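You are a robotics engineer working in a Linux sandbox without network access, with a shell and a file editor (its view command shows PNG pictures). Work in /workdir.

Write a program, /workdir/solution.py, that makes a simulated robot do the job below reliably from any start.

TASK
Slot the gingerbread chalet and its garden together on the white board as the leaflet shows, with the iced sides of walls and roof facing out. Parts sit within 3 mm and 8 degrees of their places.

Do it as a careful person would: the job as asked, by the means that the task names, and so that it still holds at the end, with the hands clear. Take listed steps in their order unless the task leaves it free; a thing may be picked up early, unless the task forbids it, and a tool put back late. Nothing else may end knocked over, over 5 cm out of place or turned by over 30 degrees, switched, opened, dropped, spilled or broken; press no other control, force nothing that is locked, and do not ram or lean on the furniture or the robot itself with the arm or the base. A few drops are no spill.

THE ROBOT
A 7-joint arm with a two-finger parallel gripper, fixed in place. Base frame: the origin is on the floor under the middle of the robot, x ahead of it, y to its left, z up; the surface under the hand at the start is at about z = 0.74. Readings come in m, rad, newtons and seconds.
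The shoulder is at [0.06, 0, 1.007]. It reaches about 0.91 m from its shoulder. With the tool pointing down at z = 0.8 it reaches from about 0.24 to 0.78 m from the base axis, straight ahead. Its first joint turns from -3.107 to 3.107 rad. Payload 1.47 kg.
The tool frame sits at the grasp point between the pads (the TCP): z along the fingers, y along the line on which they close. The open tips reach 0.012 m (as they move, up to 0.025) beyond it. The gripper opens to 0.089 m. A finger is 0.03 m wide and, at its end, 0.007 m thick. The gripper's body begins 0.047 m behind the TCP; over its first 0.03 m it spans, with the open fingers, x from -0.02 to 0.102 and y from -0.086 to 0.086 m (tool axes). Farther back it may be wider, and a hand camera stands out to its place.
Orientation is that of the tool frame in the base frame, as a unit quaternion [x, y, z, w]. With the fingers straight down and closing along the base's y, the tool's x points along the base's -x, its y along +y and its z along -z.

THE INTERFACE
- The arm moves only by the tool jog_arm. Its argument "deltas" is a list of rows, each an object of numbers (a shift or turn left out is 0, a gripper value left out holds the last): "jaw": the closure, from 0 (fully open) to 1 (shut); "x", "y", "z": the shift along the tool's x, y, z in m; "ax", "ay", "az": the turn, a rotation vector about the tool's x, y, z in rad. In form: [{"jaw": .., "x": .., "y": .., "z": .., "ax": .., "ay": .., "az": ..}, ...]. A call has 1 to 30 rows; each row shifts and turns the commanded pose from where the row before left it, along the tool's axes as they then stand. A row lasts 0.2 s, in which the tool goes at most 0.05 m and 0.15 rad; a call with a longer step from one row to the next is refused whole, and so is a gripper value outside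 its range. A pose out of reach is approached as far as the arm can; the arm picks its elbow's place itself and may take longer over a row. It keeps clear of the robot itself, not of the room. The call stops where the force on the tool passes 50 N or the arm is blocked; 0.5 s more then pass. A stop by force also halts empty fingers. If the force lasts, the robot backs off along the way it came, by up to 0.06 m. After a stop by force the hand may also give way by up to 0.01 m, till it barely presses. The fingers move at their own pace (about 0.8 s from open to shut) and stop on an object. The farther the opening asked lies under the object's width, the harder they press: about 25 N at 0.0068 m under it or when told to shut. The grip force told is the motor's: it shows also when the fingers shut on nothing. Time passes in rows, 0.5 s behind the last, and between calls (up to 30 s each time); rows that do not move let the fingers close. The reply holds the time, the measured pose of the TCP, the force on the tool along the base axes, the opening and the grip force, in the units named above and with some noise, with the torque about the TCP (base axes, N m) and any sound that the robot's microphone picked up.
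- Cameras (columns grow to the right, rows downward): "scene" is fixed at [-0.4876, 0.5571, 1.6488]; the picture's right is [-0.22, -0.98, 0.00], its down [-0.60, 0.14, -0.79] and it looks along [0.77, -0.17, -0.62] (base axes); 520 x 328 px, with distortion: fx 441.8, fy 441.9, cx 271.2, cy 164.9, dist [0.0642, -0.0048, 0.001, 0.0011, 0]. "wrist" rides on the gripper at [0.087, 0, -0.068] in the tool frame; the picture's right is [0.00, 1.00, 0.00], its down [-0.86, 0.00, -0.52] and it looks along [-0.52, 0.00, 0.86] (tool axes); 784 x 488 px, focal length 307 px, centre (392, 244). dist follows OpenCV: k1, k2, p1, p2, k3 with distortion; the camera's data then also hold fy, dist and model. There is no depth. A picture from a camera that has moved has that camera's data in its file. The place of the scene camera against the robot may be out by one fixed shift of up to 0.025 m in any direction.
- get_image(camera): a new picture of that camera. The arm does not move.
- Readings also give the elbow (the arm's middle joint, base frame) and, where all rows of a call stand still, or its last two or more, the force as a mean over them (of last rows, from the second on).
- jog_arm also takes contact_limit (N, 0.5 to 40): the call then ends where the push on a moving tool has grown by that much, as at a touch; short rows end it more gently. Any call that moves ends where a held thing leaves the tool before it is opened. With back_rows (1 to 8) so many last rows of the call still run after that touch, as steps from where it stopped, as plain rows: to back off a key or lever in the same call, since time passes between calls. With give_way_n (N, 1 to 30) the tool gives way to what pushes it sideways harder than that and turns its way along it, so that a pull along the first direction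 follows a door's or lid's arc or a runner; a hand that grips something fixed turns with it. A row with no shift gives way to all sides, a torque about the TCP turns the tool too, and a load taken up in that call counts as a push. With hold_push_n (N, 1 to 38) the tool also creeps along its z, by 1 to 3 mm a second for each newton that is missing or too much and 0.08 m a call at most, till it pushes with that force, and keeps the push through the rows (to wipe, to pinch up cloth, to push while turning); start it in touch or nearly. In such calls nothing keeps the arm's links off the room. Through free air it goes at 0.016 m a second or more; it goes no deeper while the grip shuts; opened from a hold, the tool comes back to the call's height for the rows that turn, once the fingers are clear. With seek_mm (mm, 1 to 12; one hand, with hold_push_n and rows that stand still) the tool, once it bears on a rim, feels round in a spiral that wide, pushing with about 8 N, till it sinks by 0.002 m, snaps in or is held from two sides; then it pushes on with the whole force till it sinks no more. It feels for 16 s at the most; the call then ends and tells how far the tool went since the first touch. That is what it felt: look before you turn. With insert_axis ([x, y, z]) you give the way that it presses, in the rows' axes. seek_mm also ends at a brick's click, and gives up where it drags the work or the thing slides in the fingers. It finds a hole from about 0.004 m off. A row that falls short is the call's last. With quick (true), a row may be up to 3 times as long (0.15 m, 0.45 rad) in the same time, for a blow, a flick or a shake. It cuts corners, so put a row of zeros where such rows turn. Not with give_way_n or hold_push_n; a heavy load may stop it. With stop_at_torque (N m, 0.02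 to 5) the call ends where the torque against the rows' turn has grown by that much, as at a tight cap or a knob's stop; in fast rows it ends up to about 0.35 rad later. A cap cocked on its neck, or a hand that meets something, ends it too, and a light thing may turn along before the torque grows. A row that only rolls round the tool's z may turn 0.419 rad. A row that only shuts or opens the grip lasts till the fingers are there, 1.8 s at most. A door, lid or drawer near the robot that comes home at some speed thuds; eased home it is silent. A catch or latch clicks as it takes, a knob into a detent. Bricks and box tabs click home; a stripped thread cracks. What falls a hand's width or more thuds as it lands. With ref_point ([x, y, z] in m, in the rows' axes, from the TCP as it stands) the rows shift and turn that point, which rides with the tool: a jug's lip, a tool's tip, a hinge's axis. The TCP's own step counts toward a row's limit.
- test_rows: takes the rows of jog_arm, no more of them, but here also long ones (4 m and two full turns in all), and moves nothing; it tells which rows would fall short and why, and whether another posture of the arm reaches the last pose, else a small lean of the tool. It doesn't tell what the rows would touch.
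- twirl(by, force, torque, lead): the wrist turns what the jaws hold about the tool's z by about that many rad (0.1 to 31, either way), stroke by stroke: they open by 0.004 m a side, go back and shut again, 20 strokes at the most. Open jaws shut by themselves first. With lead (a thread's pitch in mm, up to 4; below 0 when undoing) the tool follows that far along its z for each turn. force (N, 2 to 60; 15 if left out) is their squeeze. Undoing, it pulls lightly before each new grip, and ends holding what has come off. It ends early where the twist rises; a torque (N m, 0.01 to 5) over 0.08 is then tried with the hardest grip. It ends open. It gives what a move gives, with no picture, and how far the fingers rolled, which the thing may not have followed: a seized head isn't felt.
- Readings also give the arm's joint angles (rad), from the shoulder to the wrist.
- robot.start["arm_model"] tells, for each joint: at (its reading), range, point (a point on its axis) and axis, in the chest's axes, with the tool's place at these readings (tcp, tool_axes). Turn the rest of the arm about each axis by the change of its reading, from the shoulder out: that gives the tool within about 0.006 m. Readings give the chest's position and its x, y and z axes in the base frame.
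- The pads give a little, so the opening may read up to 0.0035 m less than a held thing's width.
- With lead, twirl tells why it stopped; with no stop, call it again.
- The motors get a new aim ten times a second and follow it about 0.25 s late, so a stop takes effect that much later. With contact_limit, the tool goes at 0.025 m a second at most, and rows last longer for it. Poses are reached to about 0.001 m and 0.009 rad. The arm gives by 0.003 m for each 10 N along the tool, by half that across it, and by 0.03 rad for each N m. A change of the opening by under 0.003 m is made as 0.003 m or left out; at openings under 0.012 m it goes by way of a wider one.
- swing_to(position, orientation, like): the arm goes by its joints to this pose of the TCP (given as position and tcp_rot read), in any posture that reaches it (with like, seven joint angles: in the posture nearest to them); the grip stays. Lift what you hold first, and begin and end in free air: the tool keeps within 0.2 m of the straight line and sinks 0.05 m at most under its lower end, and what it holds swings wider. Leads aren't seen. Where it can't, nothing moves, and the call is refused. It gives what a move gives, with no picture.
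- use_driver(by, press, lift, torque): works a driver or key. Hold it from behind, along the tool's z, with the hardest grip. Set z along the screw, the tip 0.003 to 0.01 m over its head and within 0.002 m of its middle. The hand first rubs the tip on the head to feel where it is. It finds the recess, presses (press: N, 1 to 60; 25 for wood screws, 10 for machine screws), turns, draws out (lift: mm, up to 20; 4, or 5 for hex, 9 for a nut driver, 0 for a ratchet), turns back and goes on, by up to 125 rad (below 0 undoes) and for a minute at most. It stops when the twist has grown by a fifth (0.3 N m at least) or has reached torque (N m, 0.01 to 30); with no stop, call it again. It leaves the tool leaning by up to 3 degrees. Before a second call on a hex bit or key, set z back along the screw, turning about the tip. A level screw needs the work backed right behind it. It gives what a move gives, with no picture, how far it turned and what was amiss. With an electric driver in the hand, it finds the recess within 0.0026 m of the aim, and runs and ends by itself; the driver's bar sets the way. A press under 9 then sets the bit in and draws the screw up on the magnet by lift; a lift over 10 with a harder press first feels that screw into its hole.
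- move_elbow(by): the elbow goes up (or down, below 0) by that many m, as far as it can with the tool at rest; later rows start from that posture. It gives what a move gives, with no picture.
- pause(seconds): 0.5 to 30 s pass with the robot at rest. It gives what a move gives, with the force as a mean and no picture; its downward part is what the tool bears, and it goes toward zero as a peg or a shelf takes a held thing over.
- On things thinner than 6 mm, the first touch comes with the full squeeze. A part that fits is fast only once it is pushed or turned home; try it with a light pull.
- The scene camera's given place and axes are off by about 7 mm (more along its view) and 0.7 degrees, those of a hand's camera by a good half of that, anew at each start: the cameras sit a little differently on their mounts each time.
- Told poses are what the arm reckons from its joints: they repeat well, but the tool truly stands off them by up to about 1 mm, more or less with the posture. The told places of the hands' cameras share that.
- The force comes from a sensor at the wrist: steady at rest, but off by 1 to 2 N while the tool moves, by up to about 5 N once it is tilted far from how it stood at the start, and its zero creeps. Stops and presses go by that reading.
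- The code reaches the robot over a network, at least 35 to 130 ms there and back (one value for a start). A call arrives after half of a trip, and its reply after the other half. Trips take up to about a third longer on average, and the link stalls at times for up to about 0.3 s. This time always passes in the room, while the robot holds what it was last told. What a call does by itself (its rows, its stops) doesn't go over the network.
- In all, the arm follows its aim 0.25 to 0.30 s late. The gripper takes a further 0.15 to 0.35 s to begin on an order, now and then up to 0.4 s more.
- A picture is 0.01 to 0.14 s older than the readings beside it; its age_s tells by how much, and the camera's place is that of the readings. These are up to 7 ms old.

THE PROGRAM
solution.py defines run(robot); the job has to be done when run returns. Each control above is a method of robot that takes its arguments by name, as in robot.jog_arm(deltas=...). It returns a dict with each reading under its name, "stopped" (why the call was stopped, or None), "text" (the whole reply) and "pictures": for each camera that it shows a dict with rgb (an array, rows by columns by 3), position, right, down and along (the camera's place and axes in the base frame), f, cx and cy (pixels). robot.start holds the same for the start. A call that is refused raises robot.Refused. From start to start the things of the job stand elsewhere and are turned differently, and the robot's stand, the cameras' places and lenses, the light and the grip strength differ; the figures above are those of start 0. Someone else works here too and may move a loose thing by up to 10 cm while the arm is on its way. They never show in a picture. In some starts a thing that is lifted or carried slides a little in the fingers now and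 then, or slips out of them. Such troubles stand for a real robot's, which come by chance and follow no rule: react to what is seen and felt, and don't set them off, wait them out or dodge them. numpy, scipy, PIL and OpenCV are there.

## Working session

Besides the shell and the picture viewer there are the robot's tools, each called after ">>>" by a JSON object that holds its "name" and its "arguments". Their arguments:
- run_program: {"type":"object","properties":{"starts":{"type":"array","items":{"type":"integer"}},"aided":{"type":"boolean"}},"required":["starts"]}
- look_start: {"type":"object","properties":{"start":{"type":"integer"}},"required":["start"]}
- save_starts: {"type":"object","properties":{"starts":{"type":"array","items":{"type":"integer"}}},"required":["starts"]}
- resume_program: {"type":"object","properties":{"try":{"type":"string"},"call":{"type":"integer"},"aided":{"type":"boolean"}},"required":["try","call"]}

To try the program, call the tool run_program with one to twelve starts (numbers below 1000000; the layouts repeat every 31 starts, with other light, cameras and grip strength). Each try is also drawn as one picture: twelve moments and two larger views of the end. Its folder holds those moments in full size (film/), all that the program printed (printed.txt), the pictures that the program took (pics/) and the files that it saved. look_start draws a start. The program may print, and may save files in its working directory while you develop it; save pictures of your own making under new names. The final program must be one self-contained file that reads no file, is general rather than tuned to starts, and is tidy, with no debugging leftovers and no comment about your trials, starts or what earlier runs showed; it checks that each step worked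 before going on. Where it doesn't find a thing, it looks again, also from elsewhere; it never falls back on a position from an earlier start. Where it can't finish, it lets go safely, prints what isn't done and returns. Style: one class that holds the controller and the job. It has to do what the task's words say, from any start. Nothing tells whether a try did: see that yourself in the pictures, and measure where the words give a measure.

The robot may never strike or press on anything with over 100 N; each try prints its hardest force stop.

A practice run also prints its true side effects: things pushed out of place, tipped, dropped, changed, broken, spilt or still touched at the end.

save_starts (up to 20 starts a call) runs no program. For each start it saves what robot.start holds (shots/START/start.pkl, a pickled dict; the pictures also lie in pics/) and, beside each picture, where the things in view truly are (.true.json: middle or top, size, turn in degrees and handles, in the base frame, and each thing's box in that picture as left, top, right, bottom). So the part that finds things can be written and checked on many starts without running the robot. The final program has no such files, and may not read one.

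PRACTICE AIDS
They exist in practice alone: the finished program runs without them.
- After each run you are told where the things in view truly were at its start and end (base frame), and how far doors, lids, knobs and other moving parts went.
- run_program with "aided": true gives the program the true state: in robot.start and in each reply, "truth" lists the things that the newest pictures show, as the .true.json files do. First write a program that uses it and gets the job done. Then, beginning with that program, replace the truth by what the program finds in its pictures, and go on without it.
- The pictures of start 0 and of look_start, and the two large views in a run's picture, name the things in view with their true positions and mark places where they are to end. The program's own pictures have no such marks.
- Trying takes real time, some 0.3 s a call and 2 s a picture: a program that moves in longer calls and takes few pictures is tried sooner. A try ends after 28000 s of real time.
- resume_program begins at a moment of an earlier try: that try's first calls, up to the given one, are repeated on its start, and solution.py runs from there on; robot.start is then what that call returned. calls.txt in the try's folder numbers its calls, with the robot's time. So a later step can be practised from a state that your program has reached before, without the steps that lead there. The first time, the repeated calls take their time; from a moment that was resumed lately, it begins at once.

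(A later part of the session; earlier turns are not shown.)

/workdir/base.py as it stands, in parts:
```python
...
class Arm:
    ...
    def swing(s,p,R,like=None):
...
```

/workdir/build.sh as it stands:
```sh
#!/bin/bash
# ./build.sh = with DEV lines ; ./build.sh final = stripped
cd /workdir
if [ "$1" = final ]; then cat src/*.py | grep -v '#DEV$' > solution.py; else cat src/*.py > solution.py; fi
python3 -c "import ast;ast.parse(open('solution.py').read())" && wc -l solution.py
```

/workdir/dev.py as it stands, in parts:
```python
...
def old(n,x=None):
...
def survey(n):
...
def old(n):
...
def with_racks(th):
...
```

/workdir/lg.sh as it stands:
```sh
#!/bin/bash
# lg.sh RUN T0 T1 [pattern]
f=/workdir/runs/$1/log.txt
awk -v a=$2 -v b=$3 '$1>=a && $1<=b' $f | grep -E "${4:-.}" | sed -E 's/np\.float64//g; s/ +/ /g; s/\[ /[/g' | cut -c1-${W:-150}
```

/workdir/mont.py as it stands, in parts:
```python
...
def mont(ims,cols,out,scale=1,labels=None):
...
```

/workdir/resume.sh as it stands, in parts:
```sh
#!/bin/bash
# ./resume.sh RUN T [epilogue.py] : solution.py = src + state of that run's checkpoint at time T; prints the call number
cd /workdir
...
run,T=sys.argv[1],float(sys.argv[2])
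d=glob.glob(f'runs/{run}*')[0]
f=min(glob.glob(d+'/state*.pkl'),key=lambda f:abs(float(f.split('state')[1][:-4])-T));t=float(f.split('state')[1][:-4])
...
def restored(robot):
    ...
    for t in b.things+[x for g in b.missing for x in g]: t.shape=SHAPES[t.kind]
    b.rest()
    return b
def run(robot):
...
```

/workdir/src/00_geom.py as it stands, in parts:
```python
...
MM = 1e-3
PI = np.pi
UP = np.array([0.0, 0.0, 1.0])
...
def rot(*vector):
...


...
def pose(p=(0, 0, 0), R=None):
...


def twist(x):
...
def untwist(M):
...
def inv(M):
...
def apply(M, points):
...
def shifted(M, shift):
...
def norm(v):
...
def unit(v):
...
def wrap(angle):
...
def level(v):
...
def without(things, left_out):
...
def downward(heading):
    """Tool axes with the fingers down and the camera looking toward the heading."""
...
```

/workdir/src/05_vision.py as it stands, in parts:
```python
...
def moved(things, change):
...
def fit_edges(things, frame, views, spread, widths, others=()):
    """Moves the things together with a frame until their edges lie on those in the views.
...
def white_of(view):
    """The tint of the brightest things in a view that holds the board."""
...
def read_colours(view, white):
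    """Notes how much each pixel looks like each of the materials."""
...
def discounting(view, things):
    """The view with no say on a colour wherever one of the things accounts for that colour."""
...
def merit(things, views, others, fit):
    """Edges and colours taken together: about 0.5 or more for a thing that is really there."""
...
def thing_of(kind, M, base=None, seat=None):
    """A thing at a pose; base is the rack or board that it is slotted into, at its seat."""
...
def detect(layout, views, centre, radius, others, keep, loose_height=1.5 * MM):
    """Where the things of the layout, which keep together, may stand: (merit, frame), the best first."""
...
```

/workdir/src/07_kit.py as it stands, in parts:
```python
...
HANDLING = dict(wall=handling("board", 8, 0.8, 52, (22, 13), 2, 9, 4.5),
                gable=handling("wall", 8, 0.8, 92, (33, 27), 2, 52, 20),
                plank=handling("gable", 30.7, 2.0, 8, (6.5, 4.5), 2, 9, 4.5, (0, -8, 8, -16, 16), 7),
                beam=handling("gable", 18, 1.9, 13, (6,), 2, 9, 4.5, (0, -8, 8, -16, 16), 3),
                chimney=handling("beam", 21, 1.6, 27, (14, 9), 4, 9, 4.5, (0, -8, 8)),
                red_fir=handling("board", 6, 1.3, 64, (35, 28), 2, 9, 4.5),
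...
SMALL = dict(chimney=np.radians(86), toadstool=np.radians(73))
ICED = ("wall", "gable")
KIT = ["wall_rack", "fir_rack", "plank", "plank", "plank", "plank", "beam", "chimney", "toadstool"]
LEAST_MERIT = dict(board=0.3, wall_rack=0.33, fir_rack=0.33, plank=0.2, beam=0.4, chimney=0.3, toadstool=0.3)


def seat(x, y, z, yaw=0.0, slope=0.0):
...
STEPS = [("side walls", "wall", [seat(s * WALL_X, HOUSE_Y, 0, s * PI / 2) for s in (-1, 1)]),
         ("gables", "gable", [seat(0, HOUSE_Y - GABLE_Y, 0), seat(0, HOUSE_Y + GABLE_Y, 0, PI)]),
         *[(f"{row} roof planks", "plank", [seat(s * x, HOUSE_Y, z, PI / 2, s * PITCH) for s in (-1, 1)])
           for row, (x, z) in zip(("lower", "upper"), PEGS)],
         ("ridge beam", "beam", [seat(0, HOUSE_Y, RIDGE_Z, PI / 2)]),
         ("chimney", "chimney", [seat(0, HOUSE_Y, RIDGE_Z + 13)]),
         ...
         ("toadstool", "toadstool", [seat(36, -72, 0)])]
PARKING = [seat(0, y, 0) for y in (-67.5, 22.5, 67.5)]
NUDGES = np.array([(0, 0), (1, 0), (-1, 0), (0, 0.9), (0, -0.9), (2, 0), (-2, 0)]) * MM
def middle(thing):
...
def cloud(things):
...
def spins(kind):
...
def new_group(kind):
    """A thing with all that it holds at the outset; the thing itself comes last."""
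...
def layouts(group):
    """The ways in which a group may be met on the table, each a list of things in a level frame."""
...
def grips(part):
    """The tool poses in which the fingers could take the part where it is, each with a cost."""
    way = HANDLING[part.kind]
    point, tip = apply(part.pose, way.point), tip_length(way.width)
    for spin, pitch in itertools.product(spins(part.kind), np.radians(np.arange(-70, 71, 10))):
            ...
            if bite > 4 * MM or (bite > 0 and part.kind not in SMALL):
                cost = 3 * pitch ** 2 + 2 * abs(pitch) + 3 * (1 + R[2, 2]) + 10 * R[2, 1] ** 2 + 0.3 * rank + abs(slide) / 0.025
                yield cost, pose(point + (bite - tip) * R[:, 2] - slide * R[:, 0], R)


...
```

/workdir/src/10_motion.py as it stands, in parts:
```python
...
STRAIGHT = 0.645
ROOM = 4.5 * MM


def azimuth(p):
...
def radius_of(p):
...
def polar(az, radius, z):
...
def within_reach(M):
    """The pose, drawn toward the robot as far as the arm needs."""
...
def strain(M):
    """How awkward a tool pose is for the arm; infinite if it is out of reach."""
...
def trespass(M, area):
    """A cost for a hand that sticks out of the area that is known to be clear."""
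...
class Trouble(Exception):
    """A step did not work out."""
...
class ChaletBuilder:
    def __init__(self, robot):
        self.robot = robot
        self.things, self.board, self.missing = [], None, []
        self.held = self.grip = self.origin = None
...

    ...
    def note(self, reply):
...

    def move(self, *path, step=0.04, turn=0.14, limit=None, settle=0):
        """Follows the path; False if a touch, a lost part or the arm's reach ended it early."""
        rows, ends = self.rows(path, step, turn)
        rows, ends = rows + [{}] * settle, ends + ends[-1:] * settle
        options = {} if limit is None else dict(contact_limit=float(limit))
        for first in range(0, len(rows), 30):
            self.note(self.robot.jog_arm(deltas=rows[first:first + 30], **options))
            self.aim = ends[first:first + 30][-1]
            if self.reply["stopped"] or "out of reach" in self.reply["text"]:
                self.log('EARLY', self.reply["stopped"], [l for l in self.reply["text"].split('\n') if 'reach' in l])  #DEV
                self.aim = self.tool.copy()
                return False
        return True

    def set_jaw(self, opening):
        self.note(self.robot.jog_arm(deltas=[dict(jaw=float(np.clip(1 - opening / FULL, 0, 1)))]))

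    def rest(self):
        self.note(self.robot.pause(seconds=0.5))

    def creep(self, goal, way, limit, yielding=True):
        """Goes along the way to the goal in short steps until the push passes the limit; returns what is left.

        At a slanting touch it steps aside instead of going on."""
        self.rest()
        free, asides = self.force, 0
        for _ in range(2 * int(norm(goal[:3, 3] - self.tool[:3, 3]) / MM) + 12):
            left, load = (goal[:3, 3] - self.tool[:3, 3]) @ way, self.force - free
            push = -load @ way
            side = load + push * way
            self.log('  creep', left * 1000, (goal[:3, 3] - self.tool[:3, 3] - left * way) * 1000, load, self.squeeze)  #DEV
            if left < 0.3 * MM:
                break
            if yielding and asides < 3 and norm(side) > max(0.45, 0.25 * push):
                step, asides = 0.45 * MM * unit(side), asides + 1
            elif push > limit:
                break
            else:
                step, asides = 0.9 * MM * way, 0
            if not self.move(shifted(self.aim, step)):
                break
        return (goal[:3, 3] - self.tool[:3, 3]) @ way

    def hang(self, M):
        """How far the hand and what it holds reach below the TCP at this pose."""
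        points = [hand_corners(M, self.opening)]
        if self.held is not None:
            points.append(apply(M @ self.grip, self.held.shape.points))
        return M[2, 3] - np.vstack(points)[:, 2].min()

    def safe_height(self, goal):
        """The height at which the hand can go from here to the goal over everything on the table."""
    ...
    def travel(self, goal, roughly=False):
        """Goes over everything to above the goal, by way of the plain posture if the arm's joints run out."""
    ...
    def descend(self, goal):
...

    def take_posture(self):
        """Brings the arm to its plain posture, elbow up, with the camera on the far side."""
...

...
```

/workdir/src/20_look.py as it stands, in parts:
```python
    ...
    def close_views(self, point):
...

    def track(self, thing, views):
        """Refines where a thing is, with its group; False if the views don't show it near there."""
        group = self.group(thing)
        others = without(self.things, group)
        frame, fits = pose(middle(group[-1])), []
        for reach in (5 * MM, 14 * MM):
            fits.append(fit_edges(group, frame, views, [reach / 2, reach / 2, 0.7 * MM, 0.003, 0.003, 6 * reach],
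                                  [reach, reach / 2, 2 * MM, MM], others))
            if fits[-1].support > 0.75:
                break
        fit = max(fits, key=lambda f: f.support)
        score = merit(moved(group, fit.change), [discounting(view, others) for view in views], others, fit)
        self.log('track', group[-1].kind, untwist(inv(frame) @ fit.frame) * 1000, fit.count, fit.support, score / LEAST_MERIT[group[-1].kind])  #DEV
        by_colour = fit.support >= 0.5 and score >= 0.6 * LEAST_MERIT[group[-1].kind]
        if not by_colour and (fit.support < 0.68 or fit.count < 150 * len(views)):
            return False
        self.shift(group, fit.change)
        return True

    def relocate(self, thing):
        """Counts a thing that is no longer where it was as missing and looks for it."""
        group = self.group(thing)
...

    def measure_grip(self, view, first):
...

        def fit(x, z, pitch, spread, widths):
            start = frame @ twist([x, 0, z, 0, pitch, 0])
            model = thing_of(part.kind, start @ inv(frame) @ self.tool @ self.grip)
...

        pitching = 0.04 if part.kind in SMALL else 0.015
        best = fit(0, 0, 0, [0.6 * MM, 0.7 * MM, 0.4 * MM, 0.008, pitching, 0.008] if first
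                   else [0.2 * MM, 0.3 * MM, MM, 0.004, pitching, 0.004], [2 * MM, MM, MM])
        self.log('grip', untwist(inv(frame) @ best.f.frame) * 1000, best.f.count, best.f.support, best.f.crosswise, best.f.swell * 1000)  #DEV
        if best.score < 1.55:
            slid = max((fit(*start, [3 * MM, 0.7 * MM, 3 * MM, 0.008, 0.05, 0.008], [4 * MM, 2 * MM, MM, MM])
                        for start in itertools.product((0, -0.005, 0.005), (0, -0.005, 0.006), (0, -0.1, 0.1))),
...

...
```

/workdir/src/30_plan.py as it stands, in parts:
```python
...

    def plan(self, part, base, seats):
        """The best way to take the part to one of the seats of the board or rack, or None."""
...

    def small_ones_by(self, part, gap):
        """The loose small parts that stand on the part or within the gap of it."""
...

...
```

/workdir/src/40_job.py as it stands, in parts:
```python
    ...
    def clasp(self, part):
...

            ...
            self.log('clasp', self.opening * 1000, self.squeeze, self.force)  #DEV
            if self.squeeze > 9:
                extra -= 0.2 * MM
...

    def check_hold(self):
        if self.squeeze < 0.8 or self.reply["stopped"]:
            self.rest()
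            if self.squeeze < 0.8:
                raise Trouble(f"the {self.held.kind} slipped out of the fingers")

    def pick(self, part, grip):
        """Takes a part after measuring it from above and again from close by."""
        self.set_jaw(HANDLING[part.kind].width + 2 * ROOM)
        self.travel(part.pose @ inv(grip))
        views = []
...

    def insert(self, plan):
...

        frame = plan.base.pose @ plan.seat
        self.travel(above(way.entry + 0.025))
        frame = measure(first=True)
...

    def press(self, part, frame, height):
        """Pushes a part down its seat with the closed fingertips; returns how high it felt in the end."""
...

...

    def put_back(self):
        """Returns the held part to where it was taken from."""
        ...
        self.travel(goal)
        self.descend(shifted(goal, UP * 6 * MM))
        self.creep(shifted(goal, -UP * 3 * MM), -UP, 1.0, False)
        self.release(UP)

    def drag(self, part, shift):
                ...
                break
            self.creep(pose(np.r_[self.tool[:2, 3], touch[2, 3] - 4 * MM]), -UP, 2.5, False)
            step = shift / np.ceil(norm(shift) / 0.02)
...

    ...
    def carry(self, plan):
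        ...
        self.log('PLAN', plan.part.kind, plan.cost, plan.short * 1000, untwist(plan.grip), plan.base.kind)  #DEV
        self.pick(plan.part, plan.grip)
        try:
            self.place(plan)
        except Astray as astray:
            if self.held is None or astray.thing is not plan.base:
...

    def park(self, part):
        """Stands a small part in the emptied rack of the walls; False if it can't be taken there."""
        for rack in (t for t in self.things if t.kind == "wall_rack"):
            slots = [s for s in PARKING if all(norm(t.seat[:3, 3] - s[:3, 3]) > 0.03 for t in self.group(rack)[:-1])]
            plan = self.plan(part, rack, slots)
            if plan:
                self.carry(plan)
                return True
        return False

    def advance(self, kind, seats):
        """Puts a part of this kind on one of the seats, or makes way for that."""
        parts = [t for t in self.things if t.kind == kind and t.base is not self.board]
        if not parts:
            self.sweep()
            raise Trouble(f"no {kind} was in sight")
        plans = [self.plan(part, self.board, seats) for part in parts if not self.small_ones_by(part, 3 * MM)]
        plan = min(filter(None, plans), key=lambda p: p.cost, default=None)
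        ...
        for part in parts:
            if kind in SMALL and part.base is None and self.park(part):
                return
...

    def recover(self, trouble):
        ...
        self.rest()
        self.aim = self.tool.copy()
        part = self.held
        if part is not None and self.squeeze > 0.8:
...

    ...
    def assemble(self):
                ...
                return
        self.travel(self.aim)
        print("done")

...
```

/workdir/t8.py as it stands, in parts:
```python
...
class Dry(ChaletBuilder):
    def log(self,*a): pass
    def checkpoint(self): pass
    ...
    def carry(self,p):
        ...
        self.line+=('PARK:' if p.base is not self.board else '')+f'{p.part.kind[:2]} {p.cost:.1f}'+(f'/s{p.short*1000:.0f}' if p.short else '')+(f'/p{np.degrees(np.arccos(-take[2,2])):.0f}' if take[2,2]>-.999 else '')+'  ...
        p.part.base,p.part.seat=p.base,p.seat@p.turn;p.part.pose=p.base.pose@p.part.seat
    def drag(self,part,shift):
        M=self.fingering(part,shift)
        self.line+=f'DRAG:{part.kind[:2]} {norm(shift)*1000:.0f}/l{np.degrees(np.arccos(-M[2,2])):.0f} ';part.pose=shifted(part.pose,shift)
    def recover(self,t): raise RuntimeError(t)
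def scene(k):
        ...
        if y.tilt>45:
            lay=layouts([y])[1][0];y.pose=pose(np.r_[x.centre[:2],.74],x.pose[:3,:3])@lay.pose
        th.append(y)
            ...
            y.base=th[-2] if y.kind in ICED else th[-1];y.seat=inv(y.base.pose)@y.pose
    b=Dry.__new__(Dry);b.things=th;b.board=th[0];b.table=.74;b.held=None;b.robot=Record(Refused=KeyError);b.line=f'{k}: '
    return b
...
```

```bash
cd /workdir && f(){ ./lg.sh $1 $2 $3 creep | sed -E 's/\[[^]]*\] \[/[/; s/creep//' | awk '{$1="";printf "%s;",$0}' | fold -w 230; echo; }; f 024_start10 1560 1577; f 024_start10 1510 1528; f 024_start0 1672 1705;  f 024_start10 950 962; ./lg.sh 024_start10 962 1130 'DOWN|TROU|PLAN|clasp'
```

```text
 14.89 [0. 0. 0.] 1.9; 14.29 [-0.31 0.07 0.36] 2.5; 13.29 [-0.11 0.07 0.16] 2.0; 11.59 [-0.11 -0.03 0.16] 1.6; 10.8 [0.09 -0.03 -0.54] 1.6; 10.39 [0.19 0.17 0.16] 1.9; 9.09 [-0.31 0.17 0.36] 2.0; 8.39 [-0.11 -0.03 -0.54] 2.0; 6.89
 [0.09 0.17 0.26] 1.8; 5.9 [0.09 0.07 0.06] 2.1; 5.3 [0.29 -0.03 -0.04] 2.1; 4.6 [0.09 0.17 0.16] 1.6; 3.3 [0.19 0.27 0.06] 1.1; 2.4 [0.09 0.17 0.16] 1.6; 1.7 [0.09 -0.13 -0.14] 1.4; 0.5 [0.19 0.47 0.56] 1.9; 0.3 [0.39 -0.33 -0.94
] 1.7;
 15.43 [0. 0. 0.] 2.5; 14.33 [-0.1 -0.05 0.06] 2.9; 13.43 [-0.3 0.45 0.26] 2.5; 13.43 [0. 0.35 0.16] 2.9; 12.53 [0. -0.15 0.06] 2.3; 12.13 [-0.2 0.15 1.56] 2.4; 12.13 [0.3 0.55 2.16] 2.0; 11.63 [0. 0.15 3.16] 2.5; 14.97 [0. 0. 0.]
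 2.6; 14.07 [0.58 -0.1 0.15] 2.4; 13.98 [0.28 -0.4 -0.05] 2.2; 13.98 [0.18 -0.3 0.15] 2.8; 12.97 [0.08 -0.1 0.15] 1.9; 12.97 [0.28 0. 0.15] 2.3; 11.98 [0.08 -0.1 0.75] 2.2; 11.78 [0.58 0. 3.55] 2.7;
 14.92 [0. 0. 0.] 2.1; 14.92 [-0.02 0.11 0.12] 1.8; 13.82 [-0.32 -0.19 0.02] 1.5; 12.52 [-0.22 -0.09 0.02] 2.3; 11.62 [-0.32 -0.09 0.12] 1.9; 11.62 [-0.22 -0.09 0.02] 1.8; 10.72 [0.08 -0.39 1.42] 1.8; 9.82 [-0.02 -0.59 1.52] 1.8; 
9.72 [0.18 -0.59 1.12] 1.8; 9.32 [0.18 0.01 0.12] 1.8; 8.72 [-0.12 -0.29 1.12] 1.8; 8.02 [0.18 -0.29 1.52] 1.2; 7.02 [0.48 -0.39 0.92] 1.8; 7.02 [0.38 -0.39 0.62] 1.3; 7.02 [0.28 -0.39 0.52] 1.3; 6.82 [-0.02 -0.19 -0.28] 1.2; 6.42
 [0.08 -0.49 1.12] 2.1; 6.32 [-0.12 -0.49 0.92] 1.8; 6.32 [0.08 -0.59 0.92] 1.4; 6.22 [-0.02 -0.19 0.02] 1.0; 5.72 [0.08 -0.39 1.32] 1.5; 4.82 [0.28 -0.49 1.62] 1.4; 4.72 [0.18 -0.39 1.12] 0.8; 3.52 [0.38 -0.69 1.42] 1.0; 3.32 [0.
28 -0.69 1.32] 1.2; 3.32 [0.18 -0.49 1.02] 1.4; 3.32 [0.38 0.01 0.12] 0.9; 2.72 [0.68 -0.49 0.82] 1.4; 2.62 [0.58 -0.39 1.02] 1.2; 2.62 [0.48 -0.39 0.92] 1.3; 2.42 [0.58 -0.19 0.12] 1.3; 1.52 [0.38 -0.39 0.62] 1.2; 1.52 [0.48 -0.2
9 0.62] 1.4; 1.52 [0.48 -0.19 0.72] 0.4; 1.42 [-0.32 -0.19 0.42] 0.9; 1.02 [-0.52 0.11 1.82] 0.9; 0.92 [-0.42 -0.19 0.82] 1.1; 0.72 [0.08 0.21 0.32] 0.7; 0.22 [-0.32 0.21 1.42] 1.3;
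 16.51 [0. 0. 0.] 1.3; 15.21 [0.04 -0.1 -0.02] 1.2; 14.21 [-0.06 0.4 -0.12] 1.2; 14.31 [-0.06 0.1 -0.02] 1.0; 13.01 [0.14 0. 0.18] 1.6; 12.2 [0.24 0.4 -0.12] 1.8; 12.3 [0.14 0.2 0.18] 1.6; 11.01 [0.14 -0.1 0.08] 1.3; 10.01 [0.44 -
0.2 0.28] 1.5; 10.01 [0.14 -0.1 -0.02] 1.4; 9.51 [0.14 -0.1 0.68] 1.9; 9.21 [0.34 0.3 1.18] 1.0; 7.61 [-0.06 0.1 1.38] 1.7; 7.21 [-0.26 0. 1.68] 1.9;
974.2 DOWN chimney [0. 0.9] 7.4 7.93 short 0.0
986.8 DOWN chimney [0. -0.9] 7.58 7.93 short 0.0
999.4 DOWN chimney [2. 0.] 7.33 8.17 short 0.0
1012.0 DOWN chimney [-2. 0.] 5.41 7.37 short 0.0
1014.1 TROUBLE the chimney does not go in
1038.2 PLAN chimney 1.02 0.0 [0. -0. 0.04 2.22 2.22 -0. ] board
1055.2 clasp 20.5 2.6 [1.1 -0.3 0.37]
1074.2 DOWN chimney [0. 0.] 6.67 7.15 short 0.0
1089.4 DOWN chimney [1. 0.] 5.92 5.97 short 0.0
1108.9 DOWN chimney [-1. 0.] -2.38 -1.47 short 0.0
1112.3 PLAN red_fir 0.0 0.0 [-0. 0. 0.05 0. 3.14 0. ] board
```

```bash
cd /workdir && python3 - <<'EOF'
def sub(path, old, new, count=1):
    s=open(path).read()
    assert s.count(old)>=1, (path, old[:60])
    open(path,'w').write(s.replace(old,new,count))
def between(path, a, b, new):
    s=open(path).read()
    i=s.index(a); j=s.index(b,i+1)
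    open(path,'w').write(s[:i]+new+s[j:])
K,M,L,P,J=['src/%s.py'%n for n in ('07_kit','10_motion','20_look','30_plan','40_job')]
sub(K,'(6.5, 4.5), 2, 9, 4.5','(6.5,), 2, 9, 4.5')
sub(K,'''chimney=0.3, toadstool=0.3)
''','''chimney=0.3, toadstool=0.3)
LEAST_SUPPORT = dict(board=0.58, wall_rack=0.6, fir_rack=0.82)
''')
sub(K,'''                cost = 3 * pitch ** 2 + 2 * abs(pitch) + 3 * (1 + R[2, 2]) + 10 * R[2, 1] ** 2 + 0.3 * rank + abs(slide) / 0.025
''','''                cost = 3 * pitch ** 2 + 2 * abs(pitch) + 3 * (1 + R[2, 2]) + 10 * R[2, 1] ** 2
                cost += 0.3 * rank + abs(slide) / 0.025 + 8 * (part.kind == "toadstool" and pitch > 0.1)
''')
sub(K,'''    """The tool poses in which the fingers could take the part where it is, each with a cost."""''','''    """The tool poses in which the fingers could take the part where it is, each with a cost.

    From overhead the camera would not see the toadstool's peg."""''')

sub(M,'''ROOM = 4.5 * MM
''','''ROOM = 4.5 * MM
SCATTER = 0.4 * MM
''')
sub(M,'''        self.aim = self.tool.copy()
        self.mount =''','''        self.aim, self.doubt = self.tool.copy(), SCATTER ** 2
        self.mount =''')
between(M,'    def move(','    def set_jaw(','''    def move(self, *path, step=0.04, turn=0.14, limit=None, settle=0):
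        """Follows the path; False if a touch, a lost part or the arm's reach ended it early."""
        rows, ends = self.rows(path, step, turn)
        length = sum(norm([r["x"], r["y"], r["z"]]) + 0.2 * norm([r["ax"], r["ay"], r["az"]]) for r in rows)
        rows += [{}] * settle
        options = {} if limit is None else dict(contact_limit=float(limit))
        for first in range(0, len(rows), 30):
            self.note(self.robot.jog_arm(deltas=rows[first:first + 30], **options))
            if self.reply["stopped"] or "out of reach" in self.reply["text"]:
                self.log('EARLY', self.reply["stopped"], [l for l in self.reply["text"].split('\\n') if 'reach' in l], self.joints, self.opening * 1000, self.squeeze)  #DEV
                self.aim, self.doubt = self.tool.copy(), MM ** 2
                return False
        self.follow(ends[-1], length)
        return True

    def follow(self, aim, length):
        """Keeps the reckoned command true: it drifts on long ways, while each landing only scatters about it."""
        self.doubt += 4e-6 * length
        gain = self.doubt / (self.doubt + SCATTER ** 2)
        self.aim, self.doubt = aim @ twist(gain * untwist(inv(aim) @ self.tool)), self.doubt * (1 - gain)

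''')
between(M,'    def creep(','    def hang(','''    def creep(self, goal, way, limit, yielding=True):
        """Goes along the way to the goal in short steps until the push passes the limit; returns what is left.

        At a slanting touch it steps aside instead of going on."""
        def left(M):
            return (goal[:3, 3] - M[:3, 3]) @ way

        self.rest()
        free, asides = self.force, 0
        for _ in range(2 * int(left(self.tool) / MM) + 12):
            if norm(self.force - free) > 0.4:
                self.rest()
            load = self.force - free
            push = -load @ way
            side = load + push * way
            self.log('  creep', left(self.tool) * 1000, (goal[:3, 3] - self.tool[:3, 3] - left(self.tool) * way) * 1000, load, self.squeeze, 'm' * ('mean force' in self.reply))  #DEV
            if norm(load) < 0.4:
                free = free + 0.2 * load
            if left(self.tool) < 0.3 * MM:
                break
            if yielding and asides < 3 and norm(side) > max(0.45, 0.25 * push):
                goal, step, asides = shifted(goal, 0.45 * MM * unit(side)), 0.0, asides + 1
            elif push > limit:
                break
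            else:
                step, asides = 0.9 * MM, 0
            if not self.move(shifted(goal, way * (step - left(self.aim)))):
                break
        return left(self.tool)

''')
between(M,'    def take_posture(','    def log(','''    def swing(self, goal, like):
        self.note(self.robot.swing_to(position=goal[:3, 3].tolist(), like=[float(angle) for angle in like],
                                      orientation=Rotation.from_matrix(goal[:3, :3]).as_quat().tolist()))
        self.aim, self.doubt = self.tool.copy(), MM ** 2

    def take_posture(self):
        """Brings the arm to its plain posture, elbow up, with the camera on the far side.

        A wrist that is bent the other way is turned over where it is nearly straight."""
        az, height = azimuth(self.tool[:3, 3]), self.table + 0.33
        plain = [az, 0.0, 0.0, 1.8, 0.0, 1.4, 0.0]
        self.move(within_reach(shifted(self.aim, UP * max(0.0, height - self.aim[2, 3]))))
        if self.joints[5] < 0:
            straight = pose(polar(az, 0.6, height + 0.1), downward(az + PI) @ rot(0, 1.0, 0))
            self.swing(straight, self.joints)
            self.swing(straight, plain)
        self.swing(pose(polar(az, 0.42, height), downward(az + PI)), plain)
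        self.log('POSTURE', self.joints)  #DEV

    def mind_posture(self):
        """Goes back to the plain posture if the elbow or the wrist has wandered far from it."""
        if abs(wrap(self.joints[0] - azimuth(self.tool[:3, 3]))) > 1.0 or self.joints[5] < 0:
            self.take_posture()

''')

between(L,'    def track(','    def relocate(','''    def track(self, thing, views):
        """Refines where a thing is, with its group; False if the views don't show it near there."""
        group = self.group(thing)
        kind, others, frame = group[-1].kind, without(self.things, group), pose(middle(group[-1]))
        rise = 0.2 * MM if kind in SMALL else 0.7 * MM
        for reach, margin in ((5 * MM, 0.0), (14 * MM, 0.1)):
            fit = fit_edges(group, frame, views, [reach / 2, reach / 2, rise, 0.003, 0.003, 6 * reach],
                            [reach, reach / 2, 2 * MM, MM], others)
            if kind in LEAST_SUPPORT:
                there = fit.count > 60 and fit.support > LEAST_SUPPORT[kind] + margin
            else:
                shown = [discounting(view, others) for view in views]
                there = (fit.support > 0.6 + margin
                         and merit(moved(group, fit.change), shown, others, fit) > 0.4 * LEAST_MERIT[kind])
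            self.log('track', kind, untwist(inv(frame) @ fit.frame) * 1000, fit.count, fit.support, there)  #DEV
            if there:
                self.shift(group, fit.change)
                return True
        return False

''')
sub(L,'''        pitching = 0.04 if part.kind in SMALL else 0.015
        best = fit(0, 0, 0, [0.6 * MM, 0.7 * MM, 0.4 * MM, 0.008, pitching, 0.008] if first
                   else [0.2 * MM, 0.3 * MM, MM, 0.004, pitching, 0.004], [2 * MM, MM, MM])
''','''        roll, pitch = 0.04 if part.kind == "toadstool" else 0.006, 0.04 if part.kind in SMALL else 0.015
        best = fit(0, 0, 0, [0.6 * MM, 0.7 * MM, 0.4 * MM, roll, pitch, 0.008] if first
                   else [0.2 * MM, 0.3 * MM, MM, roll, pitch, 0.004], [2 * MM, MM, MM])
''')
sub(L,'[3 * MM, 0.7 * MM, 3 * MM, 0.008, 0.05, 0.008]','[3 * MM, 0.7 * MM, 3 * MM, roll, 0.05, 0.008]')
sub(L,'def fit(x, z, pitch, spread, widths):','def fit(x, z, turn, spread, widths):')
sub(L,'twist([x, 0, z, 0, pitch, 0])','twist([x, 0, z, 0, turn, 0])')

sub(J,'if self.squeeze > 9:','if self.squeeze > 7:')
sub(J,'''        self.set_jaw(HANDLING[part.kind].width + 2 * ROOM)
        self.travel(part.pose @ inv(grip))''','''        self.mind_posture()
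        self.set_jaw(HANDLING[part.kind].width + 2 * ROOM)
        self.travel(part.pose @ inv(grip))''')
between(J,'        frame = plan.base.pose @ plan.seat\n        self.travel(above(way.entry','    def press(','''        frame, rim = plan.base.pose @ plan.seat, way.entry
        self.travel(above(rim + 0.025))
        frame = measure(first=True)
        self.descend(above(rim + 0.018))
        for nudge in NUDGES:
            frame = measure()
            axis, across = frame[:3, 2], self.tool[:3, 1]
            frame = shifted(frame, nudge @ [np.cross(axis, across), across])
            self.descend(above(rim + 0.004))
            left = self.creep(above(plan.short - 2.5 * MM), -axis, 1.0 if part.kind in SMALL else 1.6) + plan.short - 2.5 * MM
            frame = measure()
            height = apply(inv(frame), part.pose[:3, 3])[2]
            self.log('  DOWN', part.kind, nudge * 1000, left * 1000, height * 1000, 'short', plan.short * 1000)  #DEV
            if height < max(way.guided, plan.short + 0.7 * MM):
                return axis
            rim = min(way.entry, height + 0.003)
            self.move(shifted(self.aim, axis * (rim + 0.008 - height)), step=0.004)
        raise Trouble(f"the {part.kind} does not go in")

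    def release(self, axis):
        """Opens the fingers a little and draws them back; a plank first slides down between them."""
        for room in (1.5 * MM, 7 * MM)[self.held.kind != "plank":]:
            self.set_jaw(HANDLING[self.held.kind].width + room)
        self.held = None
        self.move(within_reach(shifted(self.aim, axis * 0.05)), step=0.01, settle=1)

''')
sub(J,'''        self.descend(shifted(goal, UP * 6 * MM))
        self.creep(shifted(goal, -UP * 3 * MM), -UP, 1.0, False)
        self.release(UP)
''','''        self.descend(shifted(goal, UP * 0.02))
        self.creep(shifted(goal, -UP * 3 * MM), -UP, 0.5, False)
        self.release(UP)
        part.pose = origin.pose
''')
sub(J,'self.creep(pose(np.r_[self.tool[:2, 3], touch[2, 3] - 4 * MM]), -UP, 2.5, False)','self.creep(shifted(self.aim, UP * (touch[2, 3] - 4 * MM - self.aim[2, 3])), -UP, 2.5, False)')
sub(J,'''        self.rest()
        self.aim = self.tool.copy()
        part = self.held''','''        self.rest()
        part = self.held''')
sub(J,'''        if self.squeeze < 0.8 or self.reply["stopped"]:
            self.rest()''','''        if self.squeeze < 0.8 or self.reply["stopped"]:
            self.rest()
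            self.log('hold?', self.opening * 1000, self.squeeze)  #DEV''')
EOF
./build.sh; python3 t8.py 0 2 3 8 9 10 21 7 25 | sed -E 's/^([0-9]+:).*(be [0-9])/\1 \2/'
```

```text
1575 solution.py
0: be 3.9/p20 ch 0.0 re 0.0 re 0.7/p10 wh 2.0/s14 wh 2.0/s14 to 5.1/p20  [6s]
2: be 1.6 ch 0.2 re 0.0 re 0.4 wh 2.0/s14 wh 2.0/s14 to 0.9/p10  [3s]
3: be 1.5 ch 6.5/p26 re 0.0 re 0.8/p10 wh 2.0/s14 wh 2.1/s14 to 5.6/p20  [2s]
8: be 2.3/p10 ch 0.0 re 0.0 re 0.0 wh 2.0/s14 wh 2.0/s14 to 4.5/p53  [1s]
9: be 1.9 FAIL no chimney can be taken where it is [1s]
10: be 1.5 ch 1.0 re 0.0 re 0.3 wh 2.0/s14 wh 2.0/s14 to 3.8/p10  [8s]
21: be 1.7 ch 1.0 re 0.0 re 0.3 wh 2.0/s14 wh 2.0/s14 to 5.1/p20  [9s]
7: be 2.8/p20 FAIL no chimney can be taken where it is [0s]
25: be 1.8 FAIL no chimney can be taken where it is [0s]
```

```bash
cd /workdir && python3 - <<'EOF'
def sub(path, old, new, count=1):
    s=open(path).read()
    assert s.count(old)>=1, (path, old[:60])
    open(path,'w').write(s.replace(old,new,count))
def between(path, a, b, new):
    s=open(path).read()
    i=s.index(a); j=s.index(b,i+1)
    open(path,'w').write(s[:i]+new+s[j:])
K,M,L,P,J=['src/%s.py'%n for n in ('07_kit','10_motion','20_look','30_plan','40_job')]
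sub(M,'self.things, self.board, self.missing = [], None, []','self.things, self.board, self.missing, self.vacant = [], None, [], []')
between(P,'    def plan(','    def small_ones_by(','''    def takes(self, part):
        """The tool poses that have room to take the part, roughly the best first, each with its cost."""
        area, around = self.clear_area(), cloud(self.things)
        around = around[norm(around - middle(part)) < 0.18]
        options = [(cost + strain(M) + trespass(M, area), M) for cost, M in grips(part)]
        for cost, M in sorted((option for option in options if option[0] < np.inf), key=lambda option: option[0]):
            crowding = self.crowding(M, HANDLING[part.kind].width + 2 * ROOM, around, UP, MM)
            if crowding < np.inf:
                yield cost, crowding, M

    def plan(self, part, base, seats):
        """The best way to take the part to one of the seats of the board or rack, or None."""
        way, area, scene = HANDLING[part.kind], self.clear_area(), cloud(without(self.things, [part]))
        turns = [np.eye(3)] if part.kind in ICED else spins(part.kind)[::2 if part.kind == "toadstool" else 1]
        ends = [(place, pose(R=turn), frame, scene[(norm(scene - frame[:3, 3]) < 0.2) & (scene[:, 2] > frame[2, 3] - 0.04)])
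                for place in seats for frame in [base.pose @ place] for turn in turns]
        best, least_rest = Record(cost=np.inf), 0.0
        for cost, crowding, take in self.takes(part):
            if cost + least_rest >= best.cost:
                break
            grip = inv(take) @ part.pose
            puts = [frame @ turn @ inv(grip) for _, turn, frame, _ in ends]
            for total, k in sorted((cost + crowding + strain(put) + trespass(put, area), k) for k, put in enumerate(puts)):
                place, turn, frame, near = ends[k]
                if total + least_rest >= best.cost:
                    break
                for short in np.arange(0, way.short + MM / 2, MM):
                    rest = self.crowding(shifted(puts[k], frame[:3, 2] * short), way.width + 2 * ROOM, near,
                                         frame[:3, 2], 0.4 * MM)
                    if rest < np.inf:
                        rest = min(rest, 1.5) + 2.5 * short / way.entry
                        if total + rest < best.cost:
                            least_rest = 0.8 * rest if way.short else 0.0
                            best = Record(cost=total + rest, part=part, grip=grip, base=base, seat=place, turn=turn,
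                                          short=short)
                        break
        return best if best.cost < np.inf else None

    def stopover(self, part):
        """A grip on a small part, and a pose on a vacated spot of the table from which it can go to its seat."""
        take = min(itertools.islice(self.takes(part), 12), key=lambda t: t[0] + t[1], default=None)
        start, points, best = part.pose, cloud(without(self.things, [part])), (np.inf, None)
        centred = shifted(start, [0, 0, self.table - cloud([part])[:, 2].min()] - level(middle(part)))
        spots = sorted((p for p in self.vacant if norm(level(points - p)).min() > 0.05 < norm(level(p - middle(part)))),
                       key=lambda p: abs(radius_of(p) - 0.5))
        for spot, yaw in itertools.product(spots[:2] if take else [], np.arange(8) * PI / 4):
            part.pose = pose(level(spot), rot(0, 0, yaw)) @ centred
            put, plan = part.pose @ inv(start) @ take[2], self.plan(part, self.board, SEATS[part.kind])
            if plan and plan.cost + strain(put) < best[0]:
                cost = plan.cost + strain(put) + self.crowding(put, HANDLING[part.kind].width + 2 * ROOM, points, UP, MM)
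                best = min(best, (cost, (inv(take[2]) @ start, part.pose)), key=lambda option: option[0])
        part.pose = start
        return best[1]

''')
sub(K,'PARKING = [','SEATS = {kind: seats for _, kind, seats in STEPS}\nPARKING = [')
between(J,'    def put_back(','    def drag(','''    def set_down(self, M):
        """Lowers the held part onto the table at this pose."""
        part, goal = self.held, M @ inv(self.grip)
        self.travel(goal)
        self.descend(shifted(goal, UP * 0.02))
        self.creep(shifted(goal, -UP * 3 * MM), -UP, 0.5, False)
        self.release(UP)
        part.pose = M

    def put_back(self):
        """Returns the held part to where it was taken from."""
        if self.origin.base is None:
            self.set_down(self.origin.pose)
        else:
            self.place(Record(base=self.origin.base, seat=self.origin.seat, turn=np.eye(4), short=0.0))

''')
between(J,'    def park(','    def advance(','''    def park(self, part):
        """Stands a small part in the emptied rack of the walls, or else moves it on the table; False if neither works."""
        for rack in (t for t in self.things if t.kind == "wall_rack" and part.base is None):
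            slots = [s for s in PARKING if all(norm(t.seat[:3, 3] - s[:3, 3]) > 0.03 for t in self.group(rack)[:-1])]
            plan = self.plan(part, rack, slots)
            if plan:
                self.carry(plan)
                return True
        stopover = self.stopover(part)
        self.log('STOPOVER', stopover is not None)  #DEV
        if stopover is not None:
            self.pick(part, stopover[0])
            self.set_down(stopover[1])
            self.relocate(part)
        return stopover is not None

''')
sub(J,'if kind in SMALL and part.base is None and self.park(part):','if kind in SMALL and self.park(part):')
sub(J,'''        self.pick(plan.part, plan.grip)
''','''        self.pick(plan.part, plan.grip)
        if plan.part.kind in ("plank", "beam"):
            self.vacant.append(middle(self.origin))
''')
sub(J,'''        self.travel(self.aim)
        print("done")''','''        self.inspect()
        print("done")

    def inspect(self):
        views = self.close_views(apply(self.board.pose, [0, 0, 0.04]))
        self.track(self.board, views)
        for part in self.group(self.board)[:-1]:
            self.misfit(part, self.board.pose @ part.seat, views)''')
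s=open('t8.py').read()
s=s.replace("        p.part.base,p.part.seat=","        if p.part.kind in('plank','beam'): self.vacant.append(middle(p.part))\n        p.part.base,p.part.seat=")
s=s.replace("    def recover(","    def pick(self,part,grip): self.moving=part\n    def set_down(self,M): self.line+='STOP:'+self.moving.kind[:2]+' ';self.moving.pose=M;self.moving.base=None\n    def relocate(self,p): pass\n    def recover(")
s=s.replace("b.held=None;","b.held=None;b.vacant=[];")
open('t8.py','w').write(s)
s=open('resume.sh').read()
s=s.replace("    b.rest()\n","    b.__dict__.setdefault('doubt',1e-6);b.__dict__.setdefault('vacant',[])\n    b.rest();b.aim=b.tool.copy()\n").replace("glob.glob(f'runs/{run}*')[0]","f'runs/{run}'")
open('resume.sh','w').write(s)
EOF
./build.sh; (python3 t8.py $(seq 0 15) > v/p1.txt & python3 t8.py $(seq 16 30) > v/p2.txt; wait); cat v/p1.txt v/p2.txt | sed -E 's/(wa|ga|re) [0-2]\.[0-9](\/p[0-9]+)? //g; s/wh 2.[0-9]\/s14 //g; s/pl 0\.[0-9] //g'
```

```text
1613 solution.py
0: pl 3.4/s6 pl 3.7/s6/p10 be 3.9/p20 ch 0.0 to 5.1/p20  [6s]
1: pl 3.4/s6 PARK:to 0.0 pl 3.4/s6 be 1.5 ch 0.0 to 2.8/p10  [7s]
2: pl 3.5/s6 pl 3.7/s6/p10 DRAG:be 120/l30 be 1.6 ch 0.2 to 0.9/p10  [3s]
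3: pl 3.2/s6 pl 3.2/s6 be 1.5 ch 6.5/p26 to 5.6/p20  [2s]
4: pl 3.3/s6 PARK:to 0.0 pl 3.2/s6 be 1.5 ch 6.6/p36 to 3.1/p10  [8s]
5: pl 3.2/s6 pl 5.7/s6/p10 be 1.8 ch 0.1 to 3.2/p20  [4s]
6: pl 3.2/s6 PARK:to 0.1 pl 3.2/s6 be 1.5 ch 1.9/p10 to 1.8/p10  [6s]
7: pl 3.7/s6/p10 PARK:to 0.0 pl 3.4/s6 be 2.8/p20 FAIL no chimney can be taken where it is [0s]
8: pl 3.4/s6 PARK:ch 0.0 pl 3.2/s6 be 2.3/p10 ch 0.0 to 4.5/p53  [1s]
9: pl 3.2/s6 pl 3.2/s6 be 1.9 FAIL no chimney can be taken where it is [2s]
10: pl 3.2/s6 PARK:to 0.0 pl 3.2/s6 be 1.5 ch 1.0 to 3.8/p10  [8s]
11: pl 3.3/s6 pl 3.4/s6 be 1.6 ch 0.1 to 3.7/p10  [4s]
12: pl 3.8/s6 PARK:to 0.0 pl 3.3/s6 be 1.8 ch 1.9/p10 to 0.8/p10  [3s]
13: pl 3.2/s6 pl 3.2/s6 PARK:to 0.0 be 1.5 ch 0.0 to 3.1/p10  [8s]
14: pl 3.2/s6 pl 3.2/s6 be 1.5 ch 0.1 to 2.8/p10  [4s]
15: pl 3.2/s6 PARK:to 0.0 pl 3.2/s6 be 1.6 ch 0.1 to 0.8/p10  [3s]
16: pl 3.5/s6 PARK:ch 1.3/p10 pl 4.5/s6/p20 be 1.5 ch 0.0 to 0.9/p10  [1s]
17: pl 3.2/s6 PARK:to 0.0 pl 3.2/s6 be 2.0 ch 0.0 wh 2.9/s12/p10 to 2.4/p10  [7s]
18: pl 3.3/s6 pl 3.3/s6 be 1.5 ch 1.5 to 2.7/p10  [3s]
19: pl 3.2/s6 pl 3.2/s6 be 1.6 ch 0.9 to 2.0/p10  [3s]
20: pl 3.2/s6 PARK:ch 0.0 pl 3.2/s6 be 1.5 ch 0.0 to 3.5/p10  [5s]
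21: pl 3.4/s6 pl 3.4/s6 DRAG:be 60/l15 be 1.7 ch 1.0 to 5.1/p20  [9s]
22: pl 3.2/s6 pl 3.6/s6 be 1.8 ch 5.2/p36 to 3.5/p10  [6s]
23: pl 3.2/s6 pl 3.3/s6 be 3.2/p20 ch 2.5/p20 wh 3.6/s12/p10 to 4.1/p10  [3s]
24: pl 3.3/s6 pl 4.1/s6/p10 be 1.5 ch 0.0 wh 3.0/s12/p10 to 4.3/p10  [2s]
25: pl 3.2/s6 pl 3.2/s6 be 1.8 FAIL no chimney can be taken where it is [0s]
26: pl 3.9/s6/p10 PARK:ch 0.0 pl 3.3/s6 be 1.5 ch 0.0 to 0.9/p10  [2s]
27: pl 3.4/s6 PARK:ch 0.0 pl 3.4/s6 be 1.8 ch 0.0 to 4.2/p10  [6s]
28: pl 3.4/s6 PARK:ch 0.0 pl 3.2/s6 be 1.8 ch 0.0 to 2.6/p10  [4s]
29: pl 3.2/s6 pl 3.2/s6 be 1.5 ch 0.4 to 2.8/p10  [4s]
30: pl 3.4/s6 DRAG:pl 60/l30 pl 4.0/s6/p10 be 2.8/p20 ch 0.3 wh 3.2/s12/p10 to 3.7/p10  [6s]
```

```bash
cd /workdir && python3 - <<'EOF'
import sys;sys.argv=['x']
exec(open('t8.py').read().split("if __name__")[0])
ims=[]
for k in (7,9,25):
    b=scene(k)
    for name,kind,seats in STEPS[:5]: b.do_step(kind,seats)
    for t in b.things:
        if t.kind in SMALL: print(k,t.kind,middle(t)*1000,'r %.3f'%radius_of(middle(t)),'tilt',t.tilt,'takes',len(list(b.takes(t))),'grips in reach',sum(strain(M)<np.inf for c,M in grips(t)), [ (round(radius_of(p),2)) for p in b.vacant])
    j=json.load(open(glob.glob(f'shots/{k}/pics/*scene.true.json')[0]))['things']
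    c=[x for x in j if 'chimney' in x['name']][0];print(c)
    im=cv2.imread(glob.glob(f'shots/{k}/pics/*scene.png')[0]);l,t,r,bt=c['box'];cx,cy=(l+r)//2,(t+bt)//2
    ims.append(cv2.resize(cv2.getRectSubPix(im,(100,100),(float(cx),float(cy))),None,fx=4,fy=4,interpolation=cv2.INTER_CUBIC))
mont(ims,3,'v/a.png',1)
EOF
```

```text
7 chimney [275.   354.   749.49] r 0.414 tilt 86 takes 0 grips in reach 34 [np.float64(0.53), np.float64(0.61), np.float64(0.72), np.float64(0.46), np.float64(0.76)]
7 toadstool [196.   403.   771.74] r 0.425 tilt 0 takes 441 grips in reach 504 [np.float64(0.53), np.float64(0.61), np.float64(0.72), np.float64(0.46), np.float64(0.76)]
{'name': 'gingerbread chimney', 'centre': [0.275, 0.354, 0.75], 'size': [0.021, 0.021, 0.038], 'yaw': -143.0, 'tilt': 86, 'foot_top_z': [0.738, 0.761], 'box': [263, 240, 276, 252]}
9 chimney [472. 445. 759.] r 0.606 tilt 0 takes 0 grips in reach 156 [np.float64(0.38), np.float64(0.54), np.float64(0.6), np.float64(0.48), np.float64(0.69)]
9 toadstool [668.   175.   750.17] r 0.633 tilt 73 takes 21 grips in reach 24 [np.float64(0.38), np.float64(0.54), np.float64(0.6), np.float64(0.48), np.float64(0.69)]
{'name': 'gingerbread chimney', 'centre': [0.472, 0.445, 0.759], 'size': [0.021, 0.021, 0.038], 'yaw': -103.0, 'tilt': 0, 'foot_top_z': [0.74, 0.778], 'box': [240, 168, 248, 180]}
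25 chimney [360.   720.   749.49] r 0.780 tilt 86 takes 0 grips in reach 0 [np.float64(0.45), np.float64(0.51), np.float64(0.57), np.float64(0.39), np.float64(0.68)]
25 toadstool [463. 388. 759.] r 0.559 tilt 0 takes 331 grips in reach 466 [np.float64(0.45), np.float64(0.51), np.float64(0.57), np.float64(0.39), np.float64(0.68)]
{'name': 'gingerbread chimney', 'centre': [0.36, 0.72, 0.75], 'size': [0.021, 0.021, 0.038], 'yaw': 43.0, 'tilt': 86, 'foot_top_z': [0.738, 0.761], 'box': [324, 107, 336, 116]}
```

View /workdir/v/a.png

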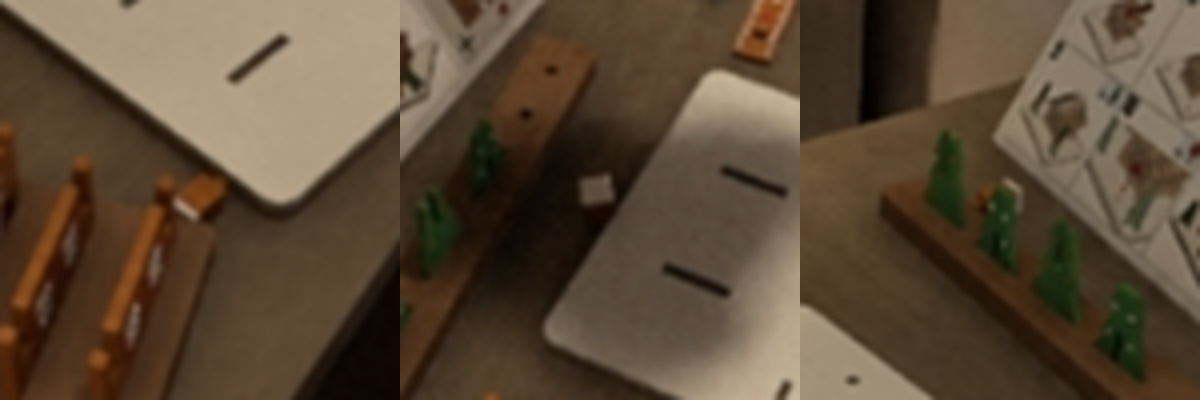

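```bash
cd /workdir && python3 - <<'EOF'
exec(open('dev.py').read())
for r,kind,yaw in (('024_start3','chimney',54),('024_start8','toadstool',-129)):
    s=pickle.load(open(sorted(glob.glob(f'runs/{r}/state*.pkl'))[0],'rb'))
    t=[t for t in s['things'] if t.kind==kind][0];z=t.pose[:3,2];print(r,kind,'true yaw',yaw,'axis az',np.degrees(np.arctan2(z[1],z[0])),z)
for n in (38,35,53,40):
    d,th,V=survey(n);w=white_of(V[0]);V=[read_colours(v,w) for v in V]
    th=with_racks(th)
    for c in th:
        if c.kind in SMALL and c.tilt>45:
            lay=layouts(new_group(c.kind))[1]
            f=detect(lay,V,np.r_[c.centre[:2],.743],.04,[thing_of(t.kind,t.pose) for t in th if t is not c],6,.005)
            z=(f[0][1]@lay[0].pose)[:3,2];print(n,c.kind,[x['yaw'] for x in d['truth'] if c.kind in x['name']],np.degrees(np.arctan2(z[1],z[0])),round(f[0][0],2))
EOF
```

```text
024_start3 chimney true yaw 54 axis az -37.110677400818474 [ 0.8  -0.6   0.07]
024_start8 toadstool true yaw -129 axis az 151.91397909975836 [-0.84  0.45  0.29]
38 chimney [-143.0] 126.93189355168917 0.61
35 chimney [-33.0] -33.2829633011106 0.57
53 chimney [102.0] 12.224108695794502 0.3
40 toadstool [-77.0] -42.125403949824545 0.58
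```

```bash
cd /workdir && python3 - <<'EOF'
s=open('t8.py').read()
s=s.replace("y.pose=pose(np.r_[x.centre[:2],.74],x.pose[:3,:3])@lay.pose","y.pose=pose(np.r_[x.centre[:2],.74],rot(0,0,np.radians({3:-37,4:-33,7:127,22:12,25:-47,8:152,9:-42}[k%31])))@lay.pose")
open('t8.py','w').write(s)
EOF
python3 t8.py 3 4 7 22 25 8 9 | sed -E 's/(wa|ga|re) [0-2]\.[0-9](\/p[0-9]+)? //g; s/wh 2.[0-9]\/s14 //g; s/pl 0\.[0-9] //g'; python3 - <<'EOF'
import json,glob
for k in (25,):
    for x in json.load(open(glob.glob(f'/workdir/shots/{k}/pics/*scene.true.json')[0]))['things']: print(x['name'],x['centre'],x['size'],x['yaw'])
EOF
```

```text
3: pl 3.2/s6 DRAG:pl 20/l10 pl 3.2/s6 be 1.5 ch 5.0/p56 to 5.6/p20  [4s]
4: pl 3.3/s6 PARK:to 0.0 pl 3.2/s6 be 1.5 ch 6.6/p36 to 3.1/p10  [8s]
7: pl 3.7/s6/p10 PARK:to 0.0 pl 3.4/s6 be 2.8/p20 FAIL no chimney can be taken where it is [0s]
22: pl 3.5/s6 PARK:ch 4.8/p56 pl 3.2/s6 be 1.8 ch 0.0 to 3.5/p10  [5s]
25: pl 3.2/s6 pl 3.2/s6 be 1.8 FAIL no chimney can be taken where it is [0s]
8: pl 3.4/s6 PARK:ch 0.0 pl 3.2/s6 be 2.3/p10 ch 0.0 to 3.7/p53  [1s]
9: pl 3.2/s6 PARK:to 6.0/p23 pl 3.2/s6 be 1.9 FAIL no chimney can be taken where it is [2s]
gingerbread board [0.287, 0.383, 0.748] [0.26, 0.2, 0.016] 140.0
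gingerbread side wall [0.047, 0.501, 0.783] [0.112, 0.008, 0.061] -43.0
gingerbread gable [0.108, 0.567, 0.798] [0.125, 0.008, 0.092] -43.0
gingerbread side wall [0.078, 0.534, 0.783] [0.112, 0.008, 0.061] -43.0
gingerbread gable [0.139, 0.6, 0.798] [0.125, 0.008, 0.092] -43.0
gingerbread roof plank [0.428, 0.129, 0.744] [0.031, 0.13, 0.008] 32.0
gingerbread roof plank [0.461, 0.193, 0.744] [0.031, 0.13, 0.008] 39.0
gingerbread roof plank [0.49, 0.266, 0.744] [0.031, 0.13, 0.008] 49.0
gingerbread roof plank [0.533, 0.314, 0.744] [0.031, 0.13, 0.008] 37.0
sugar ridge beam [0.617, 0.389, 0.746] [0.018, 0.13, 0.013] -66.0
red-dotted fir half [0.329, 0.673, 0.789] [0.05, 0.006, 0.073] -49.0
white-dotted fir half [0.376, 0.62, 0.784] [0.05, 0.006, 0.064] -49.0
red-dotted fir half [0.422, 0.568, 0.789] [0.05, 0.006, 0.073] -49.0
white-dotted fir half [0.468, 0.515, 0.784] [0.05, 0.006, 0.064] -49.0
gingerbread chimney [0.36, 0.72, 0.75] [0.021, 0.021, 0.038] 43.0
marzipan toadstool [0.463, 0.388, 0.759] [0.026, 0.026, 0.039] 91.0
```

>>> {"name": "look_start", "arguments": {"start": 25}}

```text
t: 0.0
position: [0.0909, 0.3866, 1.033]
tcp_rot: [0.0, 1.0, 0.0, 0.0]
ft_force: [0.0, 0.0, 0.0]
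wrist_torque: [0.0, 0.0, 0.0]
opening: 0.089
finger_force: 0.2
joint angles: [1.475, -0.307, 0.014, 2.164, 0.005, 1.285, -1.655]
elbow: [0.0559, -0.038, 1.302]
chest position: [0.0, 0.0001, 1.007]
chest axes: [[1.0, 0.0, 0.0], [0.0, 1.0, 0.0], [0.0, 0.0, 1.0]]
pictures: runs/025_start25/pics/000_scene.png, runs/025_start25/pics/000_wrist.png
```

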